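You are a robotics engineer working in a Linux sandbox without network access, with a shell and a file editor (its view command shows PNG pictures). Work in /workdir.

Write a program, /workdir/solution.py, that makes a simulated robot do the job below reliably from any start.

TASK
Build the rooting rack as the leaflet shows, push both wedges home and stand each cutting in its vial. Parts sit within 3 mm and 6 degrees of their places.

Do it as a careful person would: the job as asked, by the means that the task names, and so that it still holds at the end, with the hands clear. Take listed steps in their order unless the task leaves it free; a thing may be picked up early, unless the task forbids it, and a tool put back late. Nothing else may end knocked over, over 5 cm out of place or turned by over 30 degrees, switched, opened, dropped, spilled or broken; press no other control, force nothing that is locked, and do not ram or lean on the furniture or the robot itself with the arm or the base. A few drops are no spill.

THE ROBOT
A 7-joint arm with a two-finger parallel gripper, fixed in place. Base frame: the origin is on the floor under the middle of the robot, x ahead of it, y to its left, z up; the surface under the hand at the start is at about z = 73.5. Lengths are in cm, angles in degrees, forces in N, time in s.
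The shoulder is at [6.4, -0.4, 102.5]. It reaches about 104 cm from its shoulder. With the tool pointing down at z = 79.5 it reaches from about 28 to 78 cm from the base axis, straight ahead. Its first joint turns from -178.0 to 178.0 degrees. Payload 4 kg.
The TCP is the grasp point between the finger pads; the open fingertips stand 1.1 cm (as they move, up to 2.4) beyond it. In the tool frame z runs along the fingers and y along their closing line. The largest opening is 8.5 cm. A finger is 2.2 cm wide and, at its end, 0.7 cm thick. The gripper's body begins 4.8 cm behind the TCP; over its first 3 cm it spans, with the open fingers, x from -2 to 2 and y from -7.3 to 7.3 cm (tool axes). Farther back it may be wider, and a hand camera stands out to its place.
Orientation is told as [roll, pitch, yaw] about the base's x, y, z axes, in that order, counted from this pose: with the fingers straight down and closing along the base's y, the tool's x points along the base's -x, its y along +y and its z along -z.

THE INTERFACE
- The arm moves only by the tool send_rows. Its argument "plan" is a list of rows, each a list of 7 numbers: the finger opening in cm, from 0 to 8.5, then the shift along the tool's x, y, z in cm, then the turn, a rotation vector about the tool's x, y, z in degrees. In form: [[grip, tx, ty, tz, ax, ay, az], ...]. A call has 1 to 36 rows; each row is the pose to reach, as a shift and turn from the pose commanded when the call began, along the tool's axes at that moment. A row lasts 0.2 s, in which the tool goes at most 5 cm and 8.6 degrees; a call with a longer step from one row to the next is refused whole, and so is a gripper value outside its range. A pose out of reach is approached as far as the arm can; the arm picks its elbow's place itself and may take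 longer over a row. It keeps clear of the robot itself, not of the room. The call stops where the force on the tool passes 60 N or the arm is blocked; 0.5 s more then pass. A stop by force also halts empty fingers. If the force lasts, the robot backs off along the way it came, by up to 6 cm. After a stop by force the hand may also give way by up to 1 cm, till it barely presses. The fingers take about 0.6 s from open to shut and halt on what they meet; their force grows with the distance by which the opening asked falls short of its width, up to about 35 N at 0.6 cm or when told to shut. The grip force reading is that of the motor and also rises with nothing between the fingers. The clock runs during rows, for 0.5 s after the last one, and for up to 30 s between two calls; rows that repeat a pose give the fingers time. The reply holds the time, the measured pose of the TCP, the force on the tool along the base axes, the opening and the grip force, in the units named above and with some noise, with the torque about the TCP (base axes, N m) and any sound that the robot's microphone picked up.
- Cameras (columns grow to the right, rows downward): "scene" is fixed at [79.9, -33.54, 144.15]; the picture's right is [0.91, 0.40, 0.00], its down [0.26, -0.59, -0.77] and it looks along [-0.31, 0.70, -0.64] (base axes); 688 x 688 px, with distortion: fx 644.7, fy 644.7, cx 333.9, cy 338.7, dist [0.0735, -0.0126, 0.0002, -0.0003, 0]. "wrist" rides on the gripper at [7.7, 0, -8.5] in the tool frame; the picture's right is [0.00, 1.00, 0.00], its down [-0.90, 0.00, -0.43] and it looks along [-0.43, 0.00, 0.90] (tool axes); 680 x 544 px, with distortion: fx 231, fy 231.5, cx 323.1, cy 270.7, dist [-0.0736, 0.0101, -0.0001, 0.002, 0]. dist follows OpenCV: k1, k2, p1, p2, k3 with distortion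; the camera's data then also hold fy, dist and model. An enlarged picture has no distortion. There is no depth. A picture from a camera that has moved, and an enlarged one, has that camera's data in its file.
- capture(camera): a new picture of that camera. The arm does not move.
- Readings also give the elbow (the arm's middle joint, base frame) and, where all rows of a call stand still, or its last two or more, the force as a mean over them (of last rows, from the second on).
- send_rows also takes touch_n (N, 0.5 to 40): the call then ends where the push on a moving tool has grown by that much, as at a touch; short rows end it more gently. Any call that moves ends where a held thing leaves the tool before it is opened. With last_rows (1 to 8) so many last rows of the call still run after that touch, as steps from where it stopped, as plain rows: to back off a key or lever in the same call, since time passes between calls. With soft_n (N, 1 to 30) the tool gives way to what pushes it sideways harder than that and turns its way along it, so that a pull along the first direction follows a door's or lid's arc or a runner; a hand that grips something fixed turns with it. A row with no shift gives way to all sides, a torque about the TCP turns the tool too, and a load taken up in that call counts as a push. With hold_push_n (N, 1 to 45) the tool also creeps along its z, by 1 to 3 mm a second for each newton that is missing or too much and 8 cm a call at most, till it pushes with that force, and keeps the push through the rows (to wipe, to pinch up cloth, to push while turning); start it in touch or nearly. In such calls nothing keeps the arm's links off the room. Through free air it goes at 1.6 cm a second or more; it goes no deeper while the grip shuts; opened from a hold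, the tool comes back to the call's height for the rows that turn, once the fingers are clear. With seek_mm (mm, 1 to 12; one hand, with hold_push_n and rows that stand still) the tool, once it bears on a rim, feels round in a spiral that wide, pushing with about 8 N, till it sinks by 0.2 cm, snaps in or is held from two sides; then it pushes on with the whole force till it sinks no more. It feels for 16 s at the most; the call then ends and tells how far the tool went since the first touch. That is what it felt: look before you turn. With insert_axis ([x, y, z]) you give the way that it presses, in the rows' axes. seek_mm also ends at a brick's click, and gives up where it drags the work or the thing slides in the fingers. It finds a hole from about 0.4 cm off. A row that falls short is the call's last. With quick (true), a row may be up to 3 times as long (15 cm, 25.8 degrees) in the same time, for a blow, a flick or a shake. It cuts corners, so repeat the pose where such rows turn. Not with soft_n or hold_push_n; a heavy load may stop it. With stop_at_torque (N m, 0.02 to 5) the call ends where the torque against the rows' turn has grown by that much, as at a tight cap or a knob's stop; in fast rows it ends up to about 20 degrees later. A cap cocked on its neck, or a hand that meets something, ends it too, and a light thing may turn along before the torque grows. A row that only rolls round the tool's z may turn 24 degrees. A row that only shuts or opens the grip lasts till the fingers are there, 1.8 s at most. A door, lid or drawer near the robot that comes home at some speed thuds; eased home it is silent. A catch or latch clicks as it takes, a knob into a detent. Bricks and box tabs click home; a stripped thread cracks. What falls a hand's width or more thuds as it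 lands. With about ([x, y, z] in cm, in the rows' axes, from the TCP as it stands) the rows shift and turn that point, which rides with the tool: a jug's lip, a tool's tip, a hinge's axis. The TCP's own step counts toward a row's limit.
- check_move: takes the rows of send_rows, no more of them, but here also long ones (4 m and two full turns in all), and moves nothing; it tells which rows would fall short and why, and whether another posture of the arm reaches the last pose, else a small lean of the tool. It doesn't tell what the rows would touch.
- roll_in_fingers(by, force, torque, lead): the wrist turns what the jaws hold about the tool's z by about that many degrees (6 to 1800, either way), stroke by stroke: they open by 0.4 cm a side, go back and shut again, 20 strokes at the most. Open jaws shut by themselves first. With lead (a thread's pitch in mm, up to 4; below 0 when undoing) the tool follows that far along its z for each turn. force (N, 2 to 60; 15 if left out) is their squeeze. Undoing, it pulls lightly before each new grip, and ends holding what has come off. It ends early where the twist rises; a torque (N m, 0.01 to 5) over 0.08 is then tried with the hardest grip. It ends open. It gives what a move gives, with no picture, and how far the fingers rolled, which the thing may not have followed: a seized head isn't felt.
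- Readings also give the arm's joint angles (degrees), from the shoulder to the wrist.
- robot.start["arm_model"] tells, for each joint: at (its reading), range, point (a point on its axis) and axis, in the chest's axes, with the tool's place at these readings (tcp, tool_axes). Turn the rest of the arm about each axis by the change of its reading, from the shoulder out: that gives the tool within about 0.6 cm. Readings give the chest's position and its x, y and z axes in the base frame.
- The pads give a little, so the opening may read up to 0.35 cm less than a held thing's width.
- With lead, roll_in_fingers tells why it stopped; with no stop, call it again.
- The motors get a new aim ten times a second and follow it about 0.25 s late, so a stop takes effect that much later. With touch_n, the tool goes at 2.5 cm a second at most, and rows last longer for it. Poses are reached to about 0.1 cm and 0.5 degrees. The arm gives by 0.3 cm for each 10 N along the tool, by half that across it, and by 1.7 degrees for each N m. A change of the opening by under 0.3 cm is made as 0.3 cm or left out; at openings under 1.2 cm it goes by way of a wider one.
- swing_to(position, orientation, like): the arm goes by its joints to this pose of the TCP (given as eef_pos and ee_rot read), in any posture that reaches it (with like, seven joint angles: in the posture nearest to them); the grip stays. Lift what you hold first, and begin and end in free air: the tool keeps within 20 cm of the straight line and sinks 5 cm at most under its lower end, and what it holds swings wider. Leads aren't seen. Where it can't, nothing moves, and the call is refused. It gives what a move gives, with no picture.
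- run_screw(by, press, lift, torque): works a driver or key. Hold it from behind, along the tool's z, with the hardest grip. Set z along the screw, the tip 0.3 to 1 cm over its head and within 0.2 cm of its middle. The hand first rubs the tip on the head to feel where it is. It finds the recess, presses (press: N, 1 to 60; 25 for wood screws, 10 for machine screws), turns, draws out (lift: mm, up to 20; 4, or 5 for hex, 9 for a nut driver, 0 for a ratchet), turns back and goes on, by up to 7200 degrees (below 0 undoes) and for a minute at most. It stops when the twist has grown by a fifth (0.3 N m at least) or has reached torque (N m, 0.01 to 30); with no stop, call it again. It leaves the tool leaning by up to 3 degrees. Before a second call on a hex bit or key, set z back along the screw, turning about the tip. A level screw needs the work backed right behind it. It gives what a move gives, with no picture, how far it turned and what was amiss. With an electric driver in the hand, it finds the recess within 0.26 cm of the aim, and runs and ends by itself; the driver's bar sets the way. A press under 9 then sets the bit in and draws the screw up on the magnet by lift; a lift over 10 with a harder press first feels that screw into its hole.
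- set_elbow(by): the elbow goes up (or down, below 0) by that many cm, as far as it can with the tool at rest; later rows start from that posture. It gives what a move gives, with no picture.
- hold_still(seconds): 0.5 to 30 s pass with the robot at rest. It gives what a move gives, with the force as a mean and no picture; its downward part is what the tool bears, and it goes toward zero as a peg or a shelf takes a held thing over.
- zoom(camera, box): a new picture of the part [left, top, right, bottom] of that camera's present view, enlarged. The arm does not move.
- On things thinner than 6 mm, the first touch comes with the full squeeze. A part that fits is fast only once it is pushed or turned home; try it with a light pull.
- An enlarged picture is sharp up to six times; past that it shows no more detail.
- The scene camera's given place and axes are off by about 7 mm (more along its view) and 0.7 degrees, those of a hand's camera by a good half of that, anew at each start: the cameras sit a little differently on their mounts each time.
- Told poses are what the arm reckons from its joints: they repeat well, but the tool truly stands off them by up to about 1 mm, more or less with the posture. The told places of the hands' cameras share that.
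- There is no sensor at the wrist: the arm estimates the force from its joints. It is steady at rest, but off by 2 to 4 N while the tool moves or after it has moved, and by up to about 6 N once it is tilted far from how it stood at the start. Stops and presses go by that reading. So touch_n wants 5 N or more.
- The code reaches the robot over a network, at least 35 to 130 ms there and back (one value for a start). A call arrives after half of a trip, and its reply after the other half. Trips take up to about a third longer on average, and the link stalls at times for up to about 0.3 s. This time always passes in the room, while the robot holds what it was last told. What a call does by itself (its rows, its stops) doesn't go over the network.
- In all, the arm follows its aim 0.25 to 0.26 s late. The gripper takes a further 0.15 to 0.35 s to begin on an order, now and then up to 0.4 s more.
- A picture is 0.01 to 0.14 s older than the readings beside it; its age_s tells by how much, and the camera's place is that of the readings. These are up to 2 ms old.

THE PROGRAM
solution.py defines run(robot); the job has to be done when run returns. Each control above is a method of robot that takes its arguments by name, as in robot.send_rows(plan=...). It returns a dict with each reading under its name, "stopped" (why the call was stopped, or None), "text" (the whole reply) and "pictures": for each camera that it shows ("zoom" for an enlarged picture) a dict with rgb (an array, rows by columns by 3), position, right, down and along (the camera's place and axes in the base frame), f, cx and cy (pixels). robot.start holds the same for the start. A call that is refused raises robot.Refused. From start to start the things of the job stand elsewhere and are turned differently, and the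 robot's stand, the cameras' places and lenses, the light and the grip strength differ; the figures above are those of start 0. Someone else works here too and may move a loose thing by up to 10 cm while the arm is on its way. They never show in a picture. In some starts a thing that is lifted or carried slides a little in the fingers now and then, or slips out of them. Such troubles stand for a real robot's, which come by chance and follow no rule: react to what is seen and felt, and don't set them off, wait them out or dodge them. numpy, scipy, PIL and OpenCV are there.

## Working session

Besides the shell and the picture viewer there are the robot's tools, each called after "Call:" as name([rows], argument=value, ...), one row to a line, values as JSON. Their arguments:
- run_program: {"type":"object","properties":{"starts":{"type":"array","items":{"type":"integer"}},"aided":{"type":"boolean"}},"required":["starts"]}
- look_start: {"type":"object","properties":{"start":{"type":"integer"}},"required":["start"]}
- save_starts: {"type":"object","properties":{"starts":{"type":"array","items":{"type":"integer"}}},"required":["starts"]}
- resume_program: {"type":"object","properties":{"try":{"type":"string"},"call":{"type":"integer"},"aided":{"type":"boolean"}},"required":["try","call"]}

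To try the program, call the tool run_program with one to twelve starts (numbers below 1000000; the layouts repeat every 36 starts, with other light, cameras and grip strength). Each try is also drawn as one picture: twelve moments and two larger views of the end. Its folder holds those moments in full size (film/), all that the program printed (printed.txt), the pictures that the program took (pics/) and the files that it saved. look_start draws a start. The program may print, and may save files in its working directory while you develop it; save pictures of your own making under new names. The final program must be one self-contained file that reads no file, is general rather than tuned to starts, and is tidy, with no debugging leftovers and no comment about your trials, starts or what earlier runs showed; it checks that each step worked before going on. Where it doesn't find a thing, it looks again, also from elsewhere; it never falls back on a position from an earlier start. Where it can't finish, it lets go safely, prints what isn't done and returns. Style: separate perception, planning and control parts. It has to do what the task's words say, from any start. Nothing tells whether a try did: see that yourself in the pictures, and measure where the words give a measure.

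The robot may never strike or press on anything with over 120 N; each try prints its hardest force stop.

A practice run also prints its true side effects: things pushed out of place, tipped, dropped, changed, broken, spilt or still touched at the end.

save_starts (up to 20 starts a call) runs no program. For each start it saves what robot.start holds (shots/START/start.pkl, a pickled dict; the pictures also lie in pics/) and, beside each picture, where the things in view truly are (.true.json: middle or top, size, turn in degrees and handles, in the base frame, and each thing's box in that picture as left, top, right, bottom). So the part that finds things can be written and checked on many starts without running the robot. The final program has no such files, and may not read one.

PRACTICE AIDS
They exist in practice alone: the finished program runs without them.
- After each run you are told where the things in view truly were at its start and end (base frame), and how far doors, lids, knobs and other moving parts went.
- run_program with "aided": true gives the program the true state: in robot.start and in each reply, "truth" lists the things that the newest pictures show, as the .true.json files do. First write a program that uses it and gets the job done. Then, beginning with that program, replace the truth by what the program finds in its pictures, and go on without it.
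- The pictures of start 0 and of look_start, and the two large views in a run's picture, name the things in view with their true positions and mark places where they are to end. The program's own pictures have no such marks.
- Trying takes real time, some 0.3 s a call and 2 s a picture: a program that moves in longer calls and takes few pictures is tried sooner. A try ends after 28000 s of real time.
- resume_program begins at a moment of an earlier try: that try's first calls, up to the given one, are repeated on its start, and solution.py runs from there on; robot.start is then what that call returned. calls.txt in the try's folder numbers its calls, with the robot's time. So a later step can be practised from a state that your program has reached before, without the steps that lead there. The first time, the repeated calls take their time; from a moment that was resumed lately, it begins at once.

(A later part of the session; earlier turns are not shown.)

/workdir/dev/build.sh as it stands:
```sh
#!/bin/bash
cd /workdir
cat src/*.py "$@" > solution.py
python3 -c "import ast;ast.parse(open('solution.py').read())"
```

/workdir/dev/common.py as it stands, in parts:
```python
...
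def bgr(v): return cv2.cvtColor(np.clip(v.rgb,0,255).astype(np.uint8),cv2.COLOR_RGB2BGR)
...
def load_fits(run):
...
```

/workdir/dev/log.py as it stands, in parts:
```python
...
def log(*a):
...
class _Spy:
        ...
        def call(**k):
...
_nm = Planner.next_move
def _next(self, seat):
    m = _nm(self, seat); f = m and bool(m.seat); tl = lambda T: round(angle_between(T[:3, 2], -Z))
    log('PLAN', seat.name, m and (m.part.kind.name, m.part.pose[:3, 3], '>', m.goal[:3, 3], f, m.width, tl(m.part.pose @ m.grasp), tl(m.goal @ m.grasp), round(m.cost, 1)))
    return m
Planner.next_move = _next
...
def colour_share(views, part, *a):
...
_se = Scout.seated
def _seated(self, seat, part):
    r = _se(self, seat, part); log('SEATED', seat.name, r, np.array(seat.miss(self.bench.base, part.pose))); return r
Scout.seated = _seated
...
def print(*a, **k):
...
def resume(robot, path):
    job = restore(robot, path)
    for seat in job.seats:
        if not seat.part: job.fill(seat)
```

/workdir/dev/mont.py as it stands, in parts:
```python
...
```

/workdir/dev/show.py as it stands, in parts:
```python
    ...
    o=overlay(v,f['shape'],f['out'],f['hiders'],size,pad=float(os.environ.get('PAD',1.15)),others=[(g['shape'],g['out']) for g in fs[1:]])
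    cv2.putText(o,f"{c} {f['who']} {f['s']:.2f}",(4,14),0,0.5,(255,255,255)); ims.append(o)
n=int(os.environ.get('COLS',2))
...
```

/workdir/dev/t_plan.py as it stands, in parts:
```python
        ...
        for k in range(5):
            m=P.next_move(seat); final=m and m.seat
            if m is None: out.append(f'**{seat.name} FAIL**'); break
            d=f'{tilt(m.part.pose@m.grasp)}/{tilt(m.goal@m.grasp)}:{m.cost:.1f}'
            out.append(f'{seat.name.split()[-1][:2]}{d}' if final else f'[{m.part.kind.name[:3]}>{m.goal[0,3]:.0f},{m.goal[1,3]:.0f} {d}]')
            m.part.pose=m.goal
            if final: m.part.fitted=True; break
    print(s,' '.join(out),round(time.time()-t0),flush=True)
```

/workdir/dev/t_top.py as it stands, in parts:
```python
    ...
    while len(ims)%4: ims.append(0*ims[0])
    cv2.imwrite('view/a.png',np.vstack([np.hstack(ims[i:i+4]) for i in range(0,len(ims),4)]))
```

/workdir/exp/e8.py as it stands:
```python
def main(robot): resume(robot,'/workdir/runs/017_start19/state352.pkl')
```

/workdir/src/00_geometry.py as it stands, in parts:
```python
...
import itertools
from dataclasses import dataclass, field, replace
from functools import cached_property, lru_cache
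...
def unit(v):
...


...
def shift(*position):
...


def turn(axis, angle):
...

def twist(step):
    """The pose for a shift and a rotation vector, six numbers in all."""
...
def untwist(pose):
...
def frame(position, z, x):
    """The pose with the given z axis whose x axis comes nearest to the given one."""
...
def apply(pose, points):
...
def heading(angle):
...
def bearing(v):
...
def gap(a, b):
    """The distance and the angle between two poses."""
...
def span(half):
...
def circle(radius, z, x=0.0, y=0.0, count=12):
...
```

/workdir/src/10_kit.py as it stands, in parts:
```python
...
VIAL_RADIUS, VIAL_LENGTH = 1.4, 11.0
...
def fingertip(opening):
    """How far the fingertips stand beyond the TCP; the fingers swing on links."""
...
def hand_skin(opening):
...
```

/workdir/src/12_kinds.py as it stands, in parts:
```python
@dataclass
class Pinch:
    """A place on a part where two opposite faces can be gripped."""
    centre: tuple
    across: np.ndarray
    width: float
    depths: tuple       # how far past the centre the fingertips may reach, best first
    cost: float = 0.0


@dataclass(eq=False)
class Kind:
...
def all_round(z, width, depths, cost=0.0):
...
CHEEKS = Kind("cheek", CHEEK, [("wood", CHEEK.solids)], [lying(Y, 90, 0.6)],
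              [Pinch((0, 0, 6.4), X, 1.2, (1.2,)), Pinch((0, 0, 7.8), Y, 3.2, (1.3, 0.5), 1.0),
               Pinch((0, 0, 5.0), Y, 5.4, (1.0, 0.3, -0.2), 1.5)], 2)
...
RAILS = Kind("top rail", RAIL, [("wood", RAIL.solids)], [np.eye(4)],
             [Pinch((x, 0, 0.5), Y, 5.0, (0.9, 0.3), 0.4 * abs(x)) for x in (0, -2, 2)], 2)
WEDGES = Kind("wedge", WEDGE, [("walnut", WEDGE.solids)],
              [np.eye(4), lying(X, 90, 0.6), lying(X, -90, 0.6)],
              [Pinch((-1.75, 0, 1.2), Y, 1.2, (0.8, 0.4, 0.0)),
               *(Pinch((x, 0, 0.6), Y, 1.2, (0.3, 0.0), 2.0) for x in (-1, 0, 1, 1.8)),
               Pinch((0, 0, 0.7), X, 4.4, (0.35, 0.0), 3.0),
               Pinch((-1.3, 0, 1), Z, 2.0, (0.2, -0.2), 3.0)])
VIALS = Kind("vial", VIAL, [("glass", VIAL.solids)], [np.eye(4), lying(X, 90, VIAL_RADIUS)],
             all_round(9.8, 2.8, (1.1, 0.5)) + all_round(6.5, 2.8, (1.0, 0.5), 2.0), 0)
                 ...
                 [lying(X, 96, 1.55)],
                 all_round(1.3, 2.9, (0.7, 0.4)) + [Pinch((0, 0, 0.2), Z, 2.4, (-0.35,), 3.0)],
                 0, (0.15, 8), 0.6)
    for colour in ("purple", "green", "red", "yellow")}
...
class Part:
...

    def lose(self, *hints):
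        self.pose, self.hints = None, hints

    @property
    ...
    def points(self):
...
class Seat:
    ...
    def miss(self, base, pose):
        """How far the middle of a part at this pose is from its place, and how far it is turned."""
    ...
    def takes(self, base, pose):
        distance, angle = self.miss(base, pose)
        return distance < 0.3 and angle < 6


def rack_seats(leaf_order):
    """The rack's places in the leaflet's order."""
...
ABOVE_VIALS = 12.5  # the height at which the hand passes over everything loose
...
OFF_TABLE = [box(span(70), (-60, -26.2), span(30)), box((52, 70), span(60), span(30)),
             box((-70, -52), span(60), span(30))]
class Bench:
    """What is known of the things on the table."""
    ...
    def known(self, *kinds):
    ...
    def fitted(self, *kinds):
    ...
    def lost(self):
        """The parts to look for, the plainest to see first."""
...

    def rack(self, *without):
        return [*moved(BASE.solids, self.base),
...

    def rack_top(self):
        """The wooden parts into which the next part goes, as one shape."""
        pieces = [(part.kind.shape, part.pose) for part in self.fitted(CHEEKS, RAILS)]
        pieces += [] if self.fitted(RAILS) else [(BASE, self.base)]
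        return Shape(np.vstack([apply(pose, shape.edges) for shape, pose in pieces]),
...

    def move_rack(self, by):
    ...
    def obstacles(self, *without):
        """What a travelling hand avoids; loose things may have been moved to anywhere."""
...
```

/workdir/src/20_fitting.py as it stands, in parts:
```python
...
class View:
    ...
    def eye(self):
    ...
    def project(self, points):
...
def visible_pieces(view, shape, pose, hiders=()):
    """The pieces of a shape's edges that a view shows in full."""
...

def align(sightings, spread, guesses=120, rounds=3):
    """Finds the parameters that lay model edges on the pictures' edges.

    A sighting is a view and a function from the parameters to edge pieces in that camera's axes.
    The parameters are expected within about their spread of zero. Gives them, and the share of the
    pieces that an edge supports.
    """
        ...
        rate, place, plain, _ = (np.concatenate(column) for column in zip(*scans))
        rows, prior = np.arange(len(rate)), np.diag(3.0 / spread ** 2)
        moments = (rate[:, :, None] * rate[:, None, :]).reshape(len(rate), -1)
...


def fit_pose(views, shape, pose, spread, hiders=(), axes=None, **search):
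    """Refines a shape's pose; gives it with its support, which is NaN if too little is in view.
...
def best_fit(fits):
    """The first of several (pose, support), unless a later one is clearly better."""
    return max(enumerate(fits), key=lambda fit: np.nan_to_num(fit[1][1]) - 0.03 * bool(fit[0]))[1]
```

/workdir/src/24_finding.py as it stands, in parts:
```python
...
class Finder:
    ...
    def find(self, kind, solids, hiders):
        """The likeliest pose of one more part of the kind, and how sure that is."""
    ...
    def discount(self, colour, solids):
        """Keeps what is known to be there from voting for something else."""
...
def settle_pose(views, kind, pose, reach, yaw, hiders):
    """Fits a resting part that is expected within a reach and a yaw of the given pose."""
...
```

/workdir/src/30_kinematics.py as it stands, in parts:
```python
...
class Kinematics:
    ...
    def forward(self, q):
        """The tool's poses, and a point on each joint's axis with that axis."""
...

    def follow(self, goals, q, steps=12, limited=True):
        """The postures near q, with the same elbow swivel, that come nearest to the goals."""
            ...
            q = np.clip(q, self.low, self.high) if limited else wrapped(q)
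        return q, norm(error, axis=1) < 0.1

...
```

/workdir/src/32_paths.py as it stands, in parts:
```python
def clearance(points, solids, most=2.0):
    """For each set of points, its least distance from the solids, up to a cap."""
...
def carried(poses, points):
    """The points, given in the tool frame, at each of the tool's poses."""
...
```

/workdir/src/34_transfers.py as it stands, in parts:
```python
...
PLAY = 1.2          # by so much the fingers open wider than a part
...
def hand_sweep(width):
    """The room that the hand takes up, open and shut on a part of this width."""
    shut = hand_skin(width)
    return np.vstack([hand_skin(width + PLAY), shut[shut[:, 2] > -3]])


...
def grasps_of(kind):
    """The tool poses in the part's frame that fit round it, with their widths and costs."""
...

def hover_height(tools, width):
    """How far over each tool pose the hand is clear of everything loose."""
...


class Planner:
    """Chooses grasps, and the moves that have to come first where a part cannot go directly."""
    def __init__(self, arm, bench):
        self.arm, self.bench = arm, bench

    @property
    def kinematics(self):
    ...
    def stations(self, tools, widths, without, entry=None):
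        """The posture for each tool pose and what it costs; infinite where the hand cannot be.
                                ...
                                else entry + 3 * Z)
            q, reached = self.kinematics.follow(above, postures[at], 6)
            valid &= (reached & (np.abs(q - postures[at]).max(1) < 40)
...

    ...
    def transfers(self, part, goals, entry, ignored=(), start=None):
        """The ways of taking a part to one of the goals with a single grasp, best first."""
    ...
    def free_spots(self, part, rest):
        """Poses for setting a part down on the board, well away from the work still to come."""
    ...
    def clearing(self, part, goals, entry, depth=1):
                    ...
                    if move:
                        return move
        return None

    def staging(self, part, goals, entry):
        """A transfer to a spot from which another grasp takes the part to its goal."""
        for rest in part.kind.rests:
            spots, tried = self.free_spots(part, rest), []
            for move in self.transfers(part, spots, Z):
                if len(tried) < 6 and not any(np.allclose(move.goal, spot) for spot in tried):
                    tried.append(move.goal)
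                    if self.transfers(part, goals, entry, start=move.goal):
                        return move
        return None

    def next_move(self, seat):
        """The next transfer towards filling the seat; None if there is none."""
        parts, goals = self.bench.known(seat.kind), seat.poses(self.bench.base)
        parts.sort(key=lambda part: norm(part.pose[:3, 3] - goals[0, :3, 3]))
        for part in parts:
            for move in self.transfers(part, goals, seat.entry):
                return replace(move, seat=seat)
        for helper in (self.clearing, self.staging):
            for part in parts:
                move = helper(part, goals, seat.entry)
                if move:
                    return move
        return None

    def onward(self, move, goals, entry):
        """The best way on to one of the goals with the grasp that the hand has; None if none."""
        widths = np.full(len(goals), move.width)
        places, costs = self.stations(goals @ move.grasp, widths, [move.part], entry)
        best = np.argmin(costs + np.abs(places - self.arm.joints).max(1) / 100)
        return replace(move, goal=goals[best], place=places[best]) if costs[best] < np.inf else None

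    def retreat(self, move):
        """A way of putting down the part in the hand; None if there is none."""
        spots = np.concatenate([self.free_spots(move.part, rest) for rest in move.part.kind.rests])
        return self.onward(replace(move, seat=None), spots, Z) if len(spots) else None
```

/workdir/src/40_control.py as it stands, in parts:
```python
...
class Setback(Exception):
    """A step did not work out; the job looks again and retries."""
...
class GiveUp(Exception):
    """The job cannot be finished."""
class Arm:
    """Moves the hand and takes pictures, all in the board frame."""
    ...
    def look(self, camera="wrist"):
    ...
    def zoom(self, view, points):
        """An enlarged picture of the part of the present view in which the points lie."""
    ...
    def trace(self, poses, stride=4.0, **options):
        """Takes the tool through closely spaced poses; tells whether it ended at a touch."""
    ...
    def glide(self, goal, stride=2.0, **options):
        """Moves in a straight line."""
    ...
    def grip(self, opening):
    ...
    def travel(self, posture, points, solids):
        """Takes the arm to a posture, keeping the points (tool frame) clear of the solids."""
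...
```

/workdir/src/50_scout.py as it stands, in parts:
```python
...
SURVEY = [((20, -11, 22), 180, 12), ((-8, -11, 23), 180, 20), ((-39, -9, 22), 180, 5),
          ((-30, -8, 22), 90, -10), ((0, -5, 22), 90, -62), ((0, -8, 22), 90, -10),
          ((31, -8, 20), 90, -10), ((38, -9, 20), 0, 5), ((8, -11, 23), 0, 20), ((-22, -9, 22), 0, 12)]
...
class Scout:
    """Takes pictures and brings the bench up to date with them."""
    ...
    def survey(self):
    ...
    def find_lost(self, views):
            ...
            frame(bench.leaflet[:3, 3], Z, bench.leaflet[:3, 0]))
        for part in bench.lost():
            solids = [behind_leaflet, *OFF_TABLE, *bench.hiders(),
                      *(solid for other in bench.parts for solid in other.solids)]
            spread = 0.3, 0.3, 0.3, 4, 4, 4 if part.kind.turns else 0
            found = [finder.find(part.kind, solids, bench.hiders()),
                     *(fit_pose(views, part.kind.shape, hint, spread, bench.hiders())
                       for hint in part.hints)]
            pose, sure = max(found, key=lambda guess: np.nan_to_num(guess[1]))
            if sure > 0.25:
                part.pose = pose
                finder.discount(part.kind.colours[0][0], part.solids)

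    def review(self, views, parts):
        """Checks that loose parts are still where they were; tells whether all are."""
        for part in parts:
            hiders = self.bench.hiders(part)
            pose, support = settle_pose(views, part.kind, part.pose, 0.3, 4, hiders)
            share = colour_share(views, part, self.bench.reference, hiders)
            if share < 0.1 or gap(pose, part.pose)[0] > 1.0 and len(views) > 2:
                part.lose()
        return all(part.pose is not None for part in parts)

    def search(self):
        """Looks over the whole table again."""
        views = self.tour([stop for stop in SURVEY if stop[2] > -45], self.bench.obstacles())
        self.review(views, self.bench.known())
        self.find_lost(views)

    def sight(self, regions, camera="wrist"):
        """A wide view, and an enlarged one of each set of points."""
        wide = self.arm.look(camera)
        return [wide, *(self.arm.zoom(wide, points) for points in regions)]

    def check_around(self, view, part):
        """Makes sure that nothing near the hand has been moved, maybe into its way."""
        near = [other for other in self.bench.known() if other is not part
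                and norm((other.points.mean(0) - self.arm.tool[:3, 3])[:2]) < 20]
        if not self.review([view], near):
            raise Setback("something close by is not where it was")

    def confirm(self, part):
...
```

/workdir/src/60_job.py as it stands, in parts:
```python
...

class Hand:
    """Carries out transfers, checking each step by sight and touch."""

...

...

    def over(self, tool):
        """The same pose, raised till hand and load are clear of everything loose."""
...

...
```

```bash
cd /workdir; python3 - <<'E'
p='src/12_kinds.py'; s=open(p).read()
s=s.replace("all_round(1.3, 2.9, (0.7, 0.4)) + [Pinch((0, 0, 0.2), Z, 2.4, (-0.35,), 3.0)],","all_round(1.3, 2.9, (0.7, 0.4))\n                 + [Pinch((x, 0, 0.2), Z, 2.4, (-0.35,), 3.0 + abs(x)) for x in (0, -0.5, 0.5)],")
s=s.replace("return distance < 0.3 and angle < 6","return distance < 0.35 and angle < 6")
s=s.replace('''    def lose(self, *hints):
        self.pose, self.hints = None, hints
''','''    def lose(self):
        self.pose, self.hints = None, (self.pose,)
''')
s=s.replace('''        """The wooden parts into which the next part goes, as one shape."""
        pieces = [(part.kind.shape, part.pose) for part in self.fitted(CHEEKS, RAILS)]
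''','''        """The parts into which the next part goes, as one shape."""
        pieces = [(part.kind.shape, part.pose) for part in self.fitted(CHEEKS, RAILS, VIALS)]
''')
open(p,'w').write(s)

p='src/20_fitting.py'; s=open(p).read()
s=s.replace("def align(sightings, spread, guesses=120, rounds=3):","def align(sightings, spread, guesses=120, rounds=3, trust=3.0):")
s=s.replace("np.diag(3.0 / spread ** 2)","np.diag(trust / spread ** 2)")
s=s.replace('''    The parameters are expected within about their spread of zero. Gives them, and the share of the
    pieces that an edge supports.''','''    The parameters are expected within about their spread of zero; the more trust in that, the less
    they follow weak evidence. Gives them, and the share of the pieces that an edge supports.''')
s=s.replace("- 0.03 * bool(fit[0])","- 0.06 * bool(fit[0])")
open(p,'w').write(s)

p='src/30_kinematics.py'; s=open(p).read()
s=s.replace("def follow(self, goals, q, steps=12, limited=True):","def follow(self, goals, q, steps=12, limited=True, tolerance=0.1):").replace("norm(error, axis=1) < 0.1","norm(error, axis=1) < tolerance")
open(p,'w').write(s)

p='src/34_transfers.py'; s=open(p).read()
s=s.replace('''    shut = hand_skin(width)
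    return np.vstack([hand_skin(width + PLAY), shut[shut[:, 2] > -3]])''','''    shut = hand_skin(width)
    return np.vstack([hand_skin(width + PLAY), shut[shut[:, 2] > -3]]) if width else shut''')
s=s.replace("q, reached = self.kinematics.follow(above, postures[at], 6)","q, reached = self.kinematics.follow(above, postures[at], 6, tolerance=1.0 if entry is None else 0.1)")
s=s.replace('''def hover_height(''','''@dataclass
class Nudge:
    """A way of pushing a part that cannot be gripped where it lies, with the fingers shut."""
    part: Part
    tool: np.ndarray        # where the push starts, in the part's frame
    posture: np.ndarray
    stroke: np.ndarray      # how the tool moves from there
    goal: np.ndarray        # roughly where that takes the part


def hover_height(''')
a=s.index('    def staging('); b=s.index('    def next_move(')
s=s[:a]+'''    def staging(self, part, goals, entry):
        """A transfer to a spot from which another grasp takes the part to its goal."""
        for drop, rest in itertools.product((0, 0.6) if part.kind is WEDGES else (0,), part.kind.rests):
            options = {}
            for move in self.transfers(part, shift(drop * Z) @ self.free_spots(part, rest), Z):
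                if len(options) < 6 and move.goal.tobytes() not in options:
                    onward = self.transfers(part, goals, entry, start=shift(-drop * Z) @ move.goal)
                    options[move.goal.tobytes()] = onward and (move.cost + onward[0].cost, move)
            if any(options.values()):
                return min(filter(None, options.values()), key=lambda option: option[0])[1]
        return None

    def pushers(self, part, middle, way):
        """Poses of the shut hand just behind a part that is to be pushed one way."""
        poses, backs = [], np.arange(0.8, 4, 0.2)
        outward = unit((middle - self.kinematics.shoulder) * (1, 1, 0))
        for side, lean in itertools.product(range(0, 360, 90), (0, 0.15, 0.4)):
            tip = frame(middle + 0.4 * Z, lean * outward - Z, heading(bearing(way) + side))
            tools = np.array([shift(-back * way) @ tip @ shift(0, 0, -fingertip(0)) for back in backs])
            clear = clearance(carried(tools, hand_skin(0)), part.solids) > 0.14
            poses += [tools[np.argmax(clear)]] if clear.any() else []
        return np.array(poses).reshape(-1, 4, 4)

    def nudging(self, part):
        """A push that gets a part to where the fingers fit round it."""
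        shape, (grasps, widths, costs) = part.kind.shape, grasps_of(part.kind)
        body = part.solids[0].pose[:3, 3]
        things = [solid for solid in self.bench.solids(part) if solid not in self.bench.GROUND]
        along = bearing(apply(part.pose, np.ptp(shape.skin, axis=0) ** 4) - part.pose[:3, 3])
        best = np.inf, None
        for angle, distance in itertools.product(range(0, 360, 30), (2.0, 3.5, 5.0)):
            way = heading(along + angle)
            path = np.array([shift(d * way) @ part.pose for d in np.linspace(0, distance, 6)])
            room = clearance(carried(path, shape.skin), things)
            jam = max(0, min(room[0], 0) - room.min())
            tools = self.pushers(part, body, way)
            if jam > 0.8 or not len(tools):
                continue
            postures, start_costs = self.stations(tools, np.zeros(len(tools)), [part])
            stroke = (distance + 0.3) * way
            cost = start_costs + self.stations(shift(stroke) @ tools, np.zeros(len(tools)), [part])[1]
            k = np.argmin(cost)
            cost = cost[k] + 0.3 * distance + 6 * jam + abs(np.sin(np.radians(angle)))
            if cost < best[0]:
                cost += (costs + self.stations(path[-1] @ grasps, widths, [part])[1]).min()
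            if cost < best[0]:
                best = cost, Nudge(part, inv(part.pose) @ tools[k], postures[k], stroke, path[-1])
        return best[1]

'''+s[b:]
s=s.replace('''                    return move
        return None

    def onward''','''                    return move
        return next(filter(None, (self.nudging(part) for part in parts if part.kind is not VIALS)), None)

    def onward''')
open(p,'w').write(s)

p='src/50_scout.py'; s=open(p).read()
s=s.replace('''        self.arm, self.bench = arm, bench

    def tour''','''        self.arm, self.bench, self.searches = arm, bench, 0
        self.elusive = set()    # parts that seemed gone, and turned out not to be

    def tour''')
a=s.index('        for part in bench.lost():')
s=s[:a]+'''        for part in bench.lost():
            hiders, spread = bench.hiders(), (0.3, 0.3, 0.3, 4, 4, 4 if part.kind.turns else 0)
            solids = [behind_leaflet, *OFF_TABLE, *hiders,
                      *(solid for other in bench.parts for solid in other.solids)]
            pose, sure = best_fit([finder.find(part.kind, solids, hiders),
                                   *(fit_pose(views, part.kind.shape, hint, spread, hiders)
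                                     for hint in part.hints)])
            if sure > 0.25:
                part.pose = pose
                finder.discount(part.kind.colours[0][0], part.solids)
                if part.hints and gap(pose, part.hints[0])[0] < 0.6:
                    self.elusive.add(part)

    def review(self, views, parts):
        """Checks that loose parts still show where they were; tells whether all do."""
        for part in parts:
            hiders = self.bench.hiders(part)
            pose, support = settle_pose(views, part.kind, part.pose, 0.3, 4, hiders)
            if colour_share(views, part, self.bench.reference, hiders) < 0.1:
                part.lose()
        return all(part.pose is not None for part in parts)

    def search(self):
        """Looks over the whole table again, each time from other places."""
        self.searches += 1
        aside = 3 * heading(137 * self.searches) + self.searches % 3 * Z
        views = self.tour([(place + aside, side, lean) for place, side, lean in SURVEY if lean > -45],
                          self.bench.obstacles())
        self.review(views, self.bench.known())
        self.find_lost(views)

    def sight(self, regions, camera="wrist"):
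        """A wide view, and an enlarged one of each set of points."""
        wide = self.arm.look(camera)
        return [wide, *(self.arm.zoom(wide, points) for points in regions)]

    def check_around(self, view, part):
        """Makes sure that nothing near the hand has been moved, maybe into its way."""
        near = [other for other in self.bench.known() if other not in {part, *self.elusive}
                and norm((other.points.mean(0) - self.arm.tool[:3, 3])[:2]) < 20]
        if not self.review([view], near):
            raise Setback("something close by is not where it was")

    def confirm(self, part):
        """Takes a close look at a loose part and corrects its pose; gives the wide view."""
        views, hiders = self.sight([part.points]), self.bench.hiders(part)
        pose, support = best_fit(settle_pose(views, part.kind, part.pose, reach, yaw, hiders)
                                 for reach, yaw in ((0.3, 4), (1.0, 12)))
        if part.kind is VIALS and abs(pose[2, 2]) < 0.5:  # lying, its ends look much alike
            flipped = pose @ shift(VIAL_LENGTH * Z) @ turn(X, 180)
            pose, support = max((pose, support), settle_pose(views, VIALS, flipped, 0.2, 1, hiders),
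                                key=lambda fit: fit[1])
        distance, angle = gap(pose, part.pose)
        share = colour_share(views, replace(part, pose=pose), self.bench.reference, hiders)
        if not (support > 0.22 if part in self.elusive else support > 0.33 and not share < 0.1):
            part.lose()
            raise Setback(f"the {part.kind.name} is not where it was")
        part.pose = pose
        if distance > 1.0 or angle > 15:
            raise Setback(f"the {part.kind.name} lies otherwise than it seemed")
        return views[0]

    def in_hand(self, views, move):
        """Measures how the part sits between the fingers, which flatten a soft one."""
        tool, part = self.arm.tool, move.part
        flat = tool @ np.diag([1, self.arm.width / move.width if part.kind.give else 1, 1, 1])
        pose, _ = best_fit(fit_pose(views, part.kind.shape, flat @ inv(move.grasp), spread,
                                    self.bench.hiders(part), tool, trust=100)
                           for spread in ((0.12, 0.1, 0.12, 0.3, 1, 0.3), (0.7, 0.1, 0.7, 0.5, 9, 0.5)))
        move.grasp = twist(untwist(inv(pose) @ flat))

    def follow_rack(self, views, about):
        """Corrects the pose of the rack, which stands loose, if it has clearly shifted."""
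        bench = self.bench
        by, _ = best_fit(fit_pose(views, bench.rack_top(), np.eye(4), (reach, reach, 0, 0, 0, yaw),
                                  bench.hiders(), about) for reach, yaw in ((0.15, 0.4), (0.8, 3)))
        distance, angle = gap(about, by @ about)
        if distance > 0.2 or angle > 0.5:
            bench.move_rack(by)

    def at_rack(self, seat):
        """Views of a seat from both cameras, each trued to the rack as it shows there."""
        bench = self.bench
        middle = bench.base @ seat.pose
        regions = [apply(middle, mouth + span(np.full(3, 3.5))) for mouth in seat.mouths]
        views = self.sight(regions)
        self.follow_rack(views, middle)
        views += self.sight(regions, "scene")[1:]
        for view in views:
            across = frame(middle[:3, 3], np.mean(regions, (0, 1)) - view.eye, view.camera[:3, 0])
            seen, _ = fit_pose([view], bench.rack_top(), np.eye(4), (0.1, 0.1, 0, 0, 0, 0),
                               bench.hiders(), across)
            view.camera = inv(seen) @ view.camera
        return views

    def seated(self, seat, part, place):
        """Measures a part that should be at a place on the base; tells whether it is."""
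        views, hiders = self.at_rack(seat), self.bench.hiders(part)
        spread = np.array([0.08, 0.08, 0.08, 0.6, 0.6, 0.6 if part.kind.turns else 0])
        part.pose, support = best_fit(
            fit_pose(views, part.kind.shape, self.bench.base @ place, scale * spread, hiders, trust=100)
            for scale in (1, 7))
        if support < 0.2:
            part.lose()
        return part.pose is not None and seat.takes(self.bench.base, part.pose)


'''
open(p,'w').write(s)

p='src/60_job.py'; s=open(p).read()
a=s.index('    def over(self')
s=s[:a]+'''    def over(self, tool, posture):
        """The same pose, raised till hand and load are clear of everything loose, and its posture."""
        tool = shift(max(0, ABOVE_VIALS - apply(tool, self.points())[:, 2].min()) * Z) @ tool
        postures, reached = self.arm.kinematics.follow(tool[None], posture[None])
        return tool if reached[0] else self.arm.kinematics.forward(postures)[0][0], postures[0]

    def rise(self):
        self.arm.glide(self.over(self.arm.aim, self.arm.joints)[0], 3.0)

    def go_over(self, tool, posture):
        self.arm.travel(self.over(tool, posture)[1], self.points(), self.bench.obstacles(*self.load))

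    def lower(self, tool):
        """Goes straight to a pose near things; nothing should be met on the way."""
        if self.arm.glide(tool, touch_n=TOUCH):
            raise Setback("the hand met something")

    def reach(self, part, grasp, width, posture):
        """Brings the hand to a pose that is given in a part's frame, looking at the part on the way."""
        self.arm.grip(width and width + PLAY)
        self.go_over(shift(3.5 * Z) @ part.pose @ grasp, posture)
        self.scout.check_around(self.scout.confirm(part), part)
        while True:
            tool = part.pose @ grasp
            if self.planner.room(tool[None], hand_sweep(width), [part])[0] < 0.06:
                raise Setback(f"no room for the fingers at the {part.kind.name}")
            if self.arm.tool[2, 3] < tool[2, 3] + 5:
                return self.lower(tool)
            self.lower(shift(2.5 * Z) @ tool)
            self.scout.confirm(part)

    def nudge(self, push):
        arm, part = self.arm, push.part
        self.reach(part, push.tool, 0, push.posture)
        arm.glide(shift(push.stroke) @ arm.aim, 0.3, touch_n=6)
        arm.glide(shift(-0.3 * unit(push.stroke)) @ arm.aim)
        part.pose = push.goal
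        part.lose()
        self.rise()

    def pick(self, move):
        arm, part = self.arm, move.part
        self.reach(part, move.grasp, move.width, move.pick)
        arm.grip(max(0, move.width - SQUEEZE))
        if arm.width < arm.opening + 0.15 or not -0.3 < move.width - arm.width < 0.3 + part.kind.give:
            arm.grip(move.width + PLAY)
            part.lose()
            raise Setback(f"the {part.kind.name} was not gripped")
        self.move, arm.gripping = move, True
        part.lose()
        arm.glide(shift(1.5 * Z) @ arm.aim, 0.5)
        self.rise()

    def let_go(self):
        arm, move, self.move = self.arm, self.move, None
        arm.grip(move.width + PLAY)
        arm.glide(arm.aim @ shift(0, 0, -3), 1.0)

    def inspect(self, goals, entry):
        """Looks at the load with both cameras, and plans anew if it has slid in the fingers."""
        move, before = self.move, self.move.grasp
        region = [apply(self.arm.tool @ inv(before), move.part.kind.shape.skin)]
        self.scout.in_hand(self.scout.sight(region) + self.scout.sight(region, "scene")[1:], move)
        distance, angle = gap(before, move.grasp)
        if distance > 0.4 or angle > 4:
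            self.move = self.planner.onward(move, goals, entry) or self.planner.retreat(move) or move
            raise Setback(f"the {move.part.kind.name} has slid in the fingers")

    def set_down(self):
        arm, move = self.arm, self.move
        self.go_over(move.goal @ move.grasp, move.place)
        self.inspect(move.goal[None], Z)
        self.lower(shift(1.0 * Z) @ move.goal @ move.grasp)
        arm.glide(move.goal @ move.grasp, 0.2, touch_n=6)
        self.let_go()
        drop = max(0, apply(move.goal, move.part.kind.shape.skin)[:, 2].min())
        move.part.pose = shift(-drop * Z) @ move.goal
        self.rise()

    def slide_in(self, place):
        """Feeds the load into its seat, by sight and till a touch; tells whether it went in."""
        arm, bench, move, seat = self.arm, self.bench, self.move, self.move.seat
        length, out, misses = norm(seat.entry), unit(seat.entry), 0

        def tool_at(distance, aside=0):
            return bench.base @ shift(distance * out + aside) @ place @ move.grasp

        self.lower(tool_at(length + 0.8, 0.2 * Z))
        for _ in range(len(FEELERS) + 3):
            views = self.scout.at_rack(seat)
            self.scout.in_hand(views, move)
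            left = (inv(bench.base) @ arm.tool @ inv(move.grasp) - place)[:3, 3] @ out
            if left < (0.45 if out[2] else 0.12):
                return True
            sideways = unit(np.cross(out, views[0].eye - arm.tool[:3, 3]))
            aside = FEELERS[min(misses, len(FEELERS) - 1)] @ [np.cross(out, sideways), sideways]
            # Pushed from the side, the rack gives way unfelt; so a wedge only just enters at first.
            end = -0.08 if out[2] or left < length - 0.3 else length - 0.6
            to_go, misses = [min(left + 0.4, length + 0.3)], misses + (out[2] or end > 0)
            while to_go[-1] > end:
                to_go.append(max(end, to_go[-1] - (0.4 if 1.6 < to_go[-1] < length - 0.5 else 0.12)))
            arm.glide(tool_at(to_go[0], aside), 0.5)
            arm.trace([tool_at(distance, aside) for distance in to_go[1:]], touch_n=6)
        arm.glide(tool_at(length + 0.8), 0.5)
        return False

    def fit(self):
        """Takes the load to its seat and lets go of it there."""
        bench, move, seat, part = self.bench, self.move, self.move.seat, self.move.part
        place = inv(bench.base) @ move.goal
        self.go_over(shift(seat.entry + Z) @ move.goal @ move.grasp, move.place)
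        self.inspect(seat.poses(bench.base), seat.entry)
        part.hints = part.hints[0], move.goal
        if not self.slide_in(place):
            self.move = self.planner.retreat(move) or move
            raise Setback(f"the {part.kind.name} would not go in")
        self.let_go()
        if not self.scout.seated(seat, part, place):
            raise Setback(f"the {part.kind.name} does not sit in its place")
        bench.accept(seat, part)
        self.rise()

    def recover(self):
        """Gets the hand back into free air after a setback."""
        with suppress(Setback):
            if self.move and not self.arm.gripping:
                self.let_go()
            self.rise()

    def withdraw(self):
        """Puts down whatever is in the fingers, and takes the hand well up."""
        for _ in range(4):
            with suppress(Setback):
                self.recover()
                if self.move:
                    back = replace(self.move, goal=self.move.part.hints[0], place=self.move.pick)
                    self.move = self.planner.retreat(self.move) or back
                    self.set_down()
                self.go_over(shift(8 * Z) @ self.arm.aim, self.arm.joints)
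                return


# ==================================================================================================
# The job
# ==================================================================================================

ATTEMPTS = 16   # transfers and setbacks that one seat may take


class Job:
    def __init__(self, robot):
        self.arm, self.bench, self.seats = Arm(robot), Bench(), []
        self.scout = Scout(self.arm, self.bench)
        self.planner = Planner(self.arm, self.bench)
        self.hand = Hand(self.arm, self.bench, self.scout, self.planner)
        self.unfound = []   # what the last search did not turn up

    def begin(self, seat):
        """Takes up the part that has to move next, or pushes it free."""
        bench = self.bench
        if bench.lost() != self.unfound or not bench.known(seat.kind):
            self.scout.search()
            self.unfound = bench.lost()
        for part in bench.known(seat.kind):
            if seat.takes(bench.base, part.pose):
                return bench.accept(seat, part)
        move = self.planner.next_move(seat)
        if move is None:
            for part in bench.known(seat.kind):
                part.lose()
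            raise Setback(f"no {seat.kind.name} is to be had")
        return self.hand.nudge(move) if isinstance(move, Nudge) else self.hand.pick(move)

    def step(self, seat):
        if not self.hand.move:
            self.begin(seat)
        if self.hand.move:
            self.hand.fit() if self.hand.move.seat else self.hand.set_down()

    def fill(self, seat):
        for _ in range(ATTEMPTS):
            try:
                self.step(seat)
            except Setback as setback:
                print(f"{seat.name}: {setback}")
                self.hand.recover()
            if seat.part:
                return
        raise GiveUp(f"the {seat.name} could not be fitted")

    def run(self):
        try:
            self.seats = rack_seats(self.scout.survey())
            self.unfound = self.bench.lost()
            for seat in self.seats:
                self.fill(seat)
        except GiveUp as reason:
            print(f"Giving up: {reason}.")
        self.hand.withdraw()
        undone = [seat.name for seat in self.seats if not seat.part]
        print("Not done:", ", ".join(undone) or "nothing")


def run(robot):
    Job(robot).run()


'''
s=s.replace("class Hand:",'''# Where to aim after each miss: along the hand camera's line of sight, which it judges worst, and across.
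FEELERS = 0.12 * np.array([(0, 0), (0, 0), (1, 0), (-1, 0), (0, 1), (0, -1), (2, 0), (-2, 0)])


class Hand:''')
s=s.replace("misses + (out[2] or end > 0)","misses + bool(out[2] or end > 0)")
open(p,'w').write(s)

p='src/12_kinds.py'; s=open(p).read()
s=s.replace('''    def rack(self, *without):''','''    def accept(self, seat, part):
        part.pose = min(seat.poses(self.base), key=lambda pose: gap(pose, part.pose)[1])
        part.fitted, seat.part = True, part

    def rack(self, *without):''')
open(p,'w').write(s)
p='src/00_geometry.py'; s=open(p).read()
s=s.replace("from dataclasses","from contextlib import suppress\nfrom dataclasses")
open(p,'w').write(s)
p='dev/log.py'; s=open(p).read()
s=s.replace("def _seated(self, seat, part):\n    r = _se(self, seat, part); log('SEATED', seat.name, r, np.array(seat.miss(self.bench.base, part.pose)))","def _seated(self, seat, part, place):\n    r = _se(self, seat, part, place); log('SEATED', seat.name, r, part.pose is not None and np.array(seat.miss(self.bench.base, part.pose)))")
s=s.replace("m = _nm(self, seat); f =","m = _nm(self, seat)\n    if isinstance(m, Nudge): log('PLAN nudge', m.part.kind.name, m.part.pose[:3, 3], m.stroke); return m\n    f =")
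s=s.replace("    for seat in job.seats:\n        if not seat.part: job.fill(seat)","    job.scout.survey = lambda: None; seats = job.seats; globals()['rack_seats'] = lambda o: seats; fl = job.fill\n    job.fill = lambda seat: seat.part or fl(seat); job.run()")
open(p,'w').write(s)
p='dev/t_plan.py'; s=open(p).read()
s=s.replace("m=P.next_move(seat); final=m and m.seat\n","m=P.next_move(seat)\n            if isinstance(m,Nudge): out.append(f'<nudge {m.part.kind.name[:3]} {m.stroke.round(1)}>'); m.part.pose=m.goal; continue\n            final=m and m.seat\n")
s=s.replace("            m.part.pose=m.goal\n            if final","            m.part.pose=m.goal if final else shift(-max(0,apply(m.goal,m.part.kind.shape.skin)[:,2].min())*Z)@m.goal\n            if final")
open(p,'w').write(s)
E
dev/build.sh;  (dev/py dev/t_plan.py 1 6 12 > /tmp/a.txt &  dev/py dev/t_plan.py 18 20 25 > /tmp/b.txt; wait); cat /tmp/a.txt /tmp/b.txt
```

```text
1 ch0/0:0.1 ch0/0:0.1 sl30/30:1.7 ra20/20:2.9 we20/20:6.4 [wed>14,-20 0/0:4.0] we0/0:0.8 10/0:0.1 210/10:0.7 30/0:0.3 [via>5,-9 30/30:1.7] 440/50:2.9 <nudge pur [ 1.7 -3.4  0. ]> [pur>15,-16 3/4:0.1] cu36/60:4.6 <nudge gre [ 3.8 -0.5  0. ]> [gre>15,-16 4/14:0.7] cu36/60:4.6 cu38/60:6.0 [yel>13,-20 8/6:3.4] cu36/60:4.6 42
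6 ch0/0:0.0 ch0/0:0.1 sl0/0:0.8 ra20/20:1.1 [wed>-40,-20 20/70:7.2] we0/0:1.1 <nudge wed [-2.1  3.2  0. ]> we0/0:1.7 10/0:0.1 20/0:0.1 30/0:0.1 40/0:0.1 [pur>39,-4 10/12:3.2] cu16/80:4.7 cu28/80:6.1 [red>38,3 9/6:4.8] cu36/60:4.3 [yel>40,-13 8/6:4.8] cu16/80:4.5 36
12 ch10/10:0.2 ch10/10:0.1 [via>-38,-20 10/10:0.2] sl30/30:1.6 ra0/0:0.2 we10/10:5.4 [wed>14,-20 10/10:2.8] we0/0:0.8 120/20:1.6 20/0:0.1 310/10:0.4 40/0:0.3 cu33/60:4.2 [gre>18,-19 13/12:4.2] cu36/60:4.4 [red>-18,-19 15/15:2.0] cu36/60:4.6 cu18/80:4.6 22
18 ch0/0:0.0 ch0/0:0.1 [via>38,-20 0/0:0.2] sl10/10:0.3 ra0/0:0.3 we0/0:1.1 we0/0:1.2 10/0:0.2 20/0:0.2 30/0:0.2 40/0:0.3 [gre>14,-15 15/15:2.3] cu34/80:5.6 cu16/80:4.8 <nudge red [-0.6  2.2  0. ]> [red>18,-19 12/12:6.2] cu36/60:4.4 cu35/60:4.4 25
20 ch0/0:0.1 ch10/10:0.2 sl10/10:0.5 ra0/0:0.2 we10/10:2.6 we0/0:1.3 10/0:0.1 20/0:0.2 30/0:0.2 410/10:0.4 <nudge pur [2.2 0.8 0. ]> [pur>13,-20 10/12:4.6] cu36/60:4.4 [gre>13,-20 13/12:3.2] cu36/60:4.6 cu38/60:4.4 [yel>19,-20 15/15:1.4] cu36/60:4.3 23
25 ch0/0:0.0 ch10/10:0.2 [via>28,-20 0/0:0.2] sl0/0:0.2 ra0/0:0.2 we0/0:0.8 we0/0:0.9 10/0:0.1 20/0:0.1 30/0:0.2 40/0:0.2 [pur>13,-20 3/6:6.5] cu36/60:4.4 cu38/60:4.5 cu18/80:4.6 [yel>18,-19 8/6:3.2] cu36/60:4.4 21
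```

```bash
cd /workdir; dev/build.sh dev/log.py exp/e8.py
```

```text
(no output)
```

Call:
resume_program(try="017_start19", call=352)

```text
start 19: the program ran to its end; ended at 646 s after 174 calls; force stops 0; side effects: none; picture: runs/022_start19/film.png
truly, at the start (base frame, cm): side cheek middle [60.6, -37.9, 79.6], turned -135.0 degrees; locking wedge middle [61.2, -33.8, 75.4], turned -68.0 degrees; side cheek middle [28.7, -69.8, 79.6], turned -135.0 degrees; locking wedge middle [32.9, -48.2, 75.4], turned 32.0 degrees; top rail middle [31.2, -40.4, 76.1], turned -135.0 degrees; rooting vial middle [47.3, -18.3, 79.9], turned 71.0 degrees; tradescantia cutting middle [21.0, -79.4, 75.8], turned 166.0 degrees; rooting vial middle [49.1, -28.6, 79.9], turned -73.0 degrees; pothos cutting middle [43.2, -41.6, 75.8], turned 139.0 degrees; rooting vial middle [66.0, -16.3, 79.9], turned 20.0 degrees; coleus cutting middle [11.3, -67.8, 75.8], turned -43.0 degrees; rooting vial middle [55.9, -52.2, 79.9], turned 132.0 degrees; philodendron cutting middle [5.7, -63.7, 75.8], turned 155.0 degrees; slate sign middle [69.0, -30.9, 76.8], turned -135.0 degrees; work board middle [38.5, -47.7, 76.6], turned -135.0 degrees; rooting rack base middle [43.6, -52.8, 75.4], turned -135.0 degrees
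truly, at the end (base frame, cm): side cheek middle [53.3, -43.1, 80.2], turned -135.0 degrees; locking wedge middle [53.5, -42.9, 84.4], turned -135.0 degrees; side cheek middle [33.8, -62.6, 80.2], turned -135.0 degrees; locking wedge middle [33.7, -62.8, 84.4], turned 45.0 degrees; top rail middle [43.6, -52.9, 82.9], turned -135.0 degrees; rooting vial middle [41.3, -55.1, 80.7], turned 80.0 degrees; tradescantia cutting middle [50.3, -46.1, 87.8], turned 69.0 degrees; rooting vial middle [45.8, -50.6, 80.7], turned -58.0 degrees; pothos cutting middle [45.7, -50.7, 87.7], turned 63.0 degrees; rooting vial middle [36.7, -59.7, 80.7], turned -54.0 degrees; coleus cutting middle [11.3, -67.8, 75.8], turned -48.0 degrees; rooting vial middle [50.4, -46.1, 80.7], turned 101.0 degrees; philodendron cutting middle [5.7, -63.7, 75.8], turned 155.0 degrees; slate sign middle [41.1, -50.4, 77.2], turned -135.0 degrees; rooting rack base middle [43.6, -52.8, 75.4], turned -135.0 degrees; work board middle [38.4, -47.7, 76.6], turned -135.0 degrees
purple cutting: the purple cutting does not sit in its place
red cutting: no free way for the arm
red cutting: no free way for the arm
red cutting: no free way for the arm
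red cutting: no free way for the arm
red cutting: no free way for the arm
red cutting: no free way for the arm
red cutting: no free way for the arm
red cutting: no free way for the arm
red cutting: no free way for the arm
red cutting: no free way for the arm
red cutting: no free way for the arm
red cutting: no free way for the arm
red cutting: no free way for the arm
red cutting: no free way for the arm
red cutting: no free way for the arm
red cutting: no free way for the arm
Giving up: the red cutting could not be fitted.
Not done: red cutting, yellow cutting
calls 524 real 315 t 645.7
```

```bash
cd /workdir; L=$(ls -d runs/* | tail -1); grep -E 'in_hand|SEATED|follow_rack|at_rack|PLAN|heard|stopped' $L/log.txt | cut -c1-130 | head -70
```

```text
#352 PLAN purple cutting ('purple cutting', array([36.36,  3.76,  1.52]), '>', array([-9.6,  0. , 11.8]), True, np.float64(2.9), 3
#372  fit in_hand CUTTING [369, 370, 372] [ 0.03  0.04  0.02 -0.02  0.09  0.01] s0.82 at [-9.59 -0.02 17.54]
#372  fit in_hand CUTTING [369, 370, 372] [ 0.02  0.04  0.02 -0.05  0.6   0.02] s0.83 at [-9.59 -0.03 17.53]
#375  fit follow_rack rack [374, 375] [-0.2  -0.39  0.    0.    0.    0.53] s0.49 at [-0.2 -0.3  0. ]
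#375  fit follow_rack rack [374, 375] [-0.2  -0.39  0.    0.    0.    0.55] s0.49 at [-0.2 -0.3  0. ]
#377  fit at_rack rack [374] [-0.23 -0.03  0.   -0.   -0.   -0.  ] s0.57 at [ 0.22  0.05 -0.03]
#377  fit at_rack rack [375] [-0.18  0.17  0.    0.   -0.    0.  ] s0.48 at [0.16 0.1  0.17]
#377  fit at_rack rack [377] [ 0.37  0.18 -0.    0.   -0.   -0.  ] s0.51 at [ 0.29  0.26 -0.14]
#377  fit in_hand CUTTING [374, 375, 377] [-0.01  0.15 -0.02 -0.09  0.09  0.08] s0.54 at [-9.74 -0.05 17.61]
#377  fit in_hand CUTTING [374, 375, 377] [-0.02  0.14 -0.01 -0.23  0.34  0.2 ] s0.55 at [-9.74 -0.05 17.61]
#381  fit follow_rack rack [380, 381] [ 0.39 -0.28  0.    0.    0.    0.35] s0.41 at [ 0.39 -0.21 -0.  ]
#381  fit follow_rack rack [380, 381] [ 0.41 -0.3   0.    0.    0.    0.58] s0.41 at [ 0.4  -0.19  0.  ]
#383  fit at_rack rack [380] [-0.01 -0.08  0.   -0.    0.   -0.  ] s0.54 at [ 0.    0.01 -0.08]
#383  fit at_rack rack [381] [ 0.04  0.17 -0.    0.    0.    0.  ] s0.37 at [-0.03 -0.02  0.17]
#383  fit at_rack rack [383] [ 0.28 -0.1  -0.   -0.    0.   -0.  ] s0.44 at [0.09 0.27 0.08]
#383  fit in_hand CUTTING [380, 381, 383] [-0.04 -0.05 -0.03  0.02 -0.07 -0.01] s0.28 at [-9.7  -0.35 11.89]
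#383  fit in_hand CUTTING [380, 381, 383] [ 0.17 -0.05  0.05  0.06  0.16 -0.04] s0.28 at [-9.69 -0.39 11.66]
#387  fit follow_rack rack [386, 387] [-0.05  0.   -0.    0.    0.    0.15] s0.47 at [-0.05  0.03  0.  ]
#387  fit follow_rack rack [386, 387] [-0.05  0.   -0.    0.    0.    0.19] s0.47 at [-0.05  0.03  0.  ]
#389  fit at_rack rack [386] [ 0.02 -0.    0.    0.   -0.    0.  ] s0.55 at [-0.02 -0.   -0.  ]
#389  fit at_rack rack [387] [ 0.04  0.21  0.   -0.   -0.   -0.  ] s0.38 at [-0.05 -0.    0.21]
#389  fit at_rack rack [389] [ 0.31 -0.1  -0.   -0.   -0.   -0.  ] s0.45 at [0.11 0.3  0.08]
#389 SEATED purple cutting False [0.48 0.13]
#390 PLAN purple cutting ('purple cutting', array([-9.6 , -0.25, 11.65]), '>', array([-9.41, -0.66, 11.8 ]), True, np.float64(2.9)
#405  fit in_hand CUTTING [402, 403, 405] [ 0.04  0.04  0.04 -0.03 -0.04  0.  ] s0.54 at [-9.4  -0.63 17.58]
#405  fit in_hand CUTTING [402, 403, 405] [ 0.03  0.04  0.09 -0.07  0.   -0.  ] s0.56 at [-9.4  -0.64 17.53]
#408  fit follow_rack rack [407, 408] [-0.19  0.45 -0.    0.    0.   -0.39] s0.57 at [-0.19  0.38  0.  ]
#408  fit follow_rack rack [407, 408] [-0.19  0.45 -0.    0.    0.   -0.39] s0.57 at [-0.19  0.38  0.  ]
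#410  fit at_rack rack [407] [-0.   -0.02  0.    0.    0.   -0.  ] s0.68 at [ 0.02  0.01 -0.01]
#410  fit at_rack rack [408] [-0.    0.01  0.    0.    0.   -0.  ] s0.42 at [-0.01 -0.01  0.01]
#410  fit at_rack rack [410] [ 0.08  0.15 -0.   -0.   -0.   -0.  ] s0.48 at [ 0.12  0.02 -0.11]
#410  fit in_hand CUTTING [407, 408, 410] [-0.01  0.03  0.02 -0.03 -0.25  0.  ] s0.45 at [-9.41 -0.66 17.5 ]
#410  fit in_hand CUTTING [407, 408, 410] [ 0.08  0.01 -0.06 -0.03 -1.54 -0.  ] s0.51 at [-9.41 -0.64 17.59]
#414  fit follow_rack rack [413, 414] [-0.06  0.03  0.    0.    0.   -0.04] s0.51 at [-0.06  0.02  0.  ]
#414  fit follow_rack rack [413, 414] [-0.06  0.03  0.    0.    0.   -0.03] s0.51 at [-0.06  0.02  0.  ]
#416  fit at_rack rack [413] [-0.04 -0.01 -0.   -0.    0.   -0.  ] s0.56 at [-0.01  0.04 -0.01]
#416  fit at_rack rack [414] [-0.05  0.03  0.    0.   -0.    0.  ] s0.39 at [-0.05  0.03  0.02]
#416  fit at_rack rack [416] [ 0.08  0.13  0.    0.   -0.    0.  ] s0.50 at [ 0.11  0.03 -0.1 ]
#416  fit in_hand CUTTING [413, 414, 416] [ 0.02  0.01 -0.01 -0.01 -0.01  0.  ] s0.44 at [-9.63 -0.13 12.01]
#416  fit in_hand CUTTING [413, 414, 416] [-0.07  0.01  0.12 -0.03  1.16 -0.  ] s0.48 at [-9.64 -0.15 11.88]
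#420  fit follow_rack rack [419, 420] [-0.05  0.03  0.    0.    0.   -0.02] s0.51 at [-0.05  0.02  0.  ]
#420  fit follow_rack rack [419, 420] [-0.05  0.02  0.    0.    0.   -0.02] s0.50 at [-0.05  0.02  0.  ]
#422  fit at_rack rack [419] [-0.03 -0.    0.   -0.   -0.    0.  ] s0.58 at [-0.01  0.03 -0.  ]
#422  fit at_rack rack [420] [ 0.01 -0.1   0.    0.    0.   -0.  ] s0.36 at [ 0.08  0.04 -0.05]
#422  fit at_rack rack [422] [ 0.09  0.14  0.    0.   -0.    0.  ] s0.45 at [ 0.12  0.03 -0.11]
#422 SEATED purple cutting True [0.23 0.18]
#423 PLAN green cutting ('green cutting', array([-5.98, -8.12,  1.65]), '>', array([ 18.51, -20.  ,   1.55]), False, np.float64(2.
#443  fit in_hand CUTTING [440, 441, 443] [-0.04  0.05 -0.03 -0.01 -0.08  0.05] s0.67 at [ 18.5  -20.01  14.07]
#443  fit in_hand CUTTING [440, 441, 443] [-0.03  0.05 -0.04 -0.02 -0.85  0.14] s0.70 at [ 18.49 -20.01  14.06]
#448 PLAN green cutting ('green cutting', array([ 18.51, -20.  ,   1.54]), '>', array([-3.21, -0.16, 11.8 ]), True, np.float64(2.9
#470  fit in_hand CUTTING [467, 468, 470] [ 0.01 -0.06  0.    0.01  0.01  0.  ] s0.64 at [-3.2  -0.21 17.58]
#470  fit in_hand CUTTING [467, 468, 470] [ 0.08 -0.06 -0.1   0.03  0.57 -0.  ] s0.67 at [-3.19 -0.24 17.71]
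#473  fit follow_rack rack [472, 473] [ 0.01 -0.07  0.    0.    0.    0.28] s0.51 at [ 0.01 -0.05  0.  ]
#473  fit follow_rack rack [472, 473] [ 0.   -0.07  0.    0.    0.    0.32] s0.50 at [ 0.   -0.05  0.  ]
#475  fit at_rack rack [472] [-0.04  0.   -0.    0.   -0.   -0.  ] s0.57 at [-0.04 -0.01 -0.  ]
#475  fit at_rack rack [473] [-0.01  0.07  0.    0.    0.   -0.  ] s0.34 at [ 0.01 -0.06 -0.02]
#475  fit at_rack rack [475] [ 0.09  0.13  0.    0.    0.   -0.  ] s0.55 at [ 0.12  0.03 -0.1 ]
#475  fit in_hand CUTTING [472, 473, 475] [ 0.02  0.05  0.01 -0.02  0.12 -0.  ] s0.53 at [-3.2  -0.1  17.57]
#475  fit in_hand CUTTING [472, 473, 475] [ 0.13  0.05 -0.15 -0.07  1.28 -0.02] s0.61 at [-3.18 -0.14 17.78]
#479  fit follow_rack rack [478, 479] [-0.1  -0.01  0.    0.    0.    0.12] s0.51 at [-0.1 -0.   0. ]
#479  fit follow_rack rack [478, 479] [-0.12 -0.01  0.    0.    0.    0.11] s0.52 at [-0.12 -0.    0.  ]
#481  fit at_rack rack [478] [-0.12 -0.03  0.   -0.   -0.   -0.  ] s0.56 at [-0.12 -0.    0.01]
#481  fit at_rack rack [479] [ 0.01 -0.01  0.    0.    0.   -0.  ] s0.40 at [0.   0.01 0.  ]
#481  fit at_rack rack [481] [ 0.09  0.13 -0.    0.    0.   -0.  ] s0.50 at [ 0.12  0.03 -0.09]
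#481  fit in_hand CUTTING [478, 479, 481] [-0.06  0.01 -0.05 -0.   -0.13 -0.  ] s0.49 at [-3.17 -0.15 12.05]
#481  fit in_hand CUTTING [478, 479, 481] [-0.05  0.   -0.07 -0.01 -0.12 -0.  ] s0.52 at [-3.16 -0.17 12.06]
#485  fit follow_rack rack [484, 485] [-0.08 -0.01  0.    0.    0.    0.11] s0.49 at [-0.08 -0.    0.  ]
#485  fit follow_rack rack [484, 485] [-0.1   0.    0.    0.    0.    0.11] s0.48 at [-0.1   0.01  0.  ]
#487  fit at_rack rack [484] [-0.09 -0.03  0.    0.   -0.   -0.  ] s0.54 at [-0.09  0.    0.02]
#487  fit at_rack rack [485] [ 0.03  0.04  0.    0.   -0.   -0.  ] s0.30 at [ 0.04 -0.02 -0.02]
```

```bash
cd /workdir; cat > dev/show2.py <<'E'
from common import *
# show2 RUN call[:who]... : whole picture with fitted rack and (cyan) part
run=sys.argv[1]; F=load_fits(run); ims=[]; size=int(os.environ.get('SZ',760))
for a in sys.argv[2:]:
    c,_,who=a.partition(':'); c=int(c)
    fs=[f for f in F if c in f['calls'] and who in f['who']]; f=fs[0]; v=f['get']()[f['calls'].index(c)]
    k=size/v.size[0]; im=cv2.resize(bgr(v),None,fx=k,fy=k,interpolation=cv2.INTER_CUBIC)
    po=f['pose'] if os.environ.get('IN') else f['out']
    for pc in visible_pieces(v,f['shape'],po,f['hiders']):
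        for q in (v.project(apply(po,pc[::2]))+0.5)*k-0.5: cv2.circle(im,(int(round(q[0])),int(round(q[1]))),1,(0,0,255),-1)
    cv2.putText(im,f"{c} {f['who']} {f['s']:.2f}",(4,14),0,0.5,(255,255,255)); ims.append(cv2.copyMakeBorder(im,0,size-len(im),0,0,0))
n=int(os.environ.get('COLS',2))
while len(ims)%n: ims.append(0*ims[0])
cv2.imwrite('view/a.png',np.vstack([np.hstack(ims[i:i+n]) for i in range(0,len(ims),n)]))
E
IN=1 dev/py dev/show2.py 022_start19 374:follow 375:follow 377:at_rack 381:at_rack
```

```text
(no output)
```

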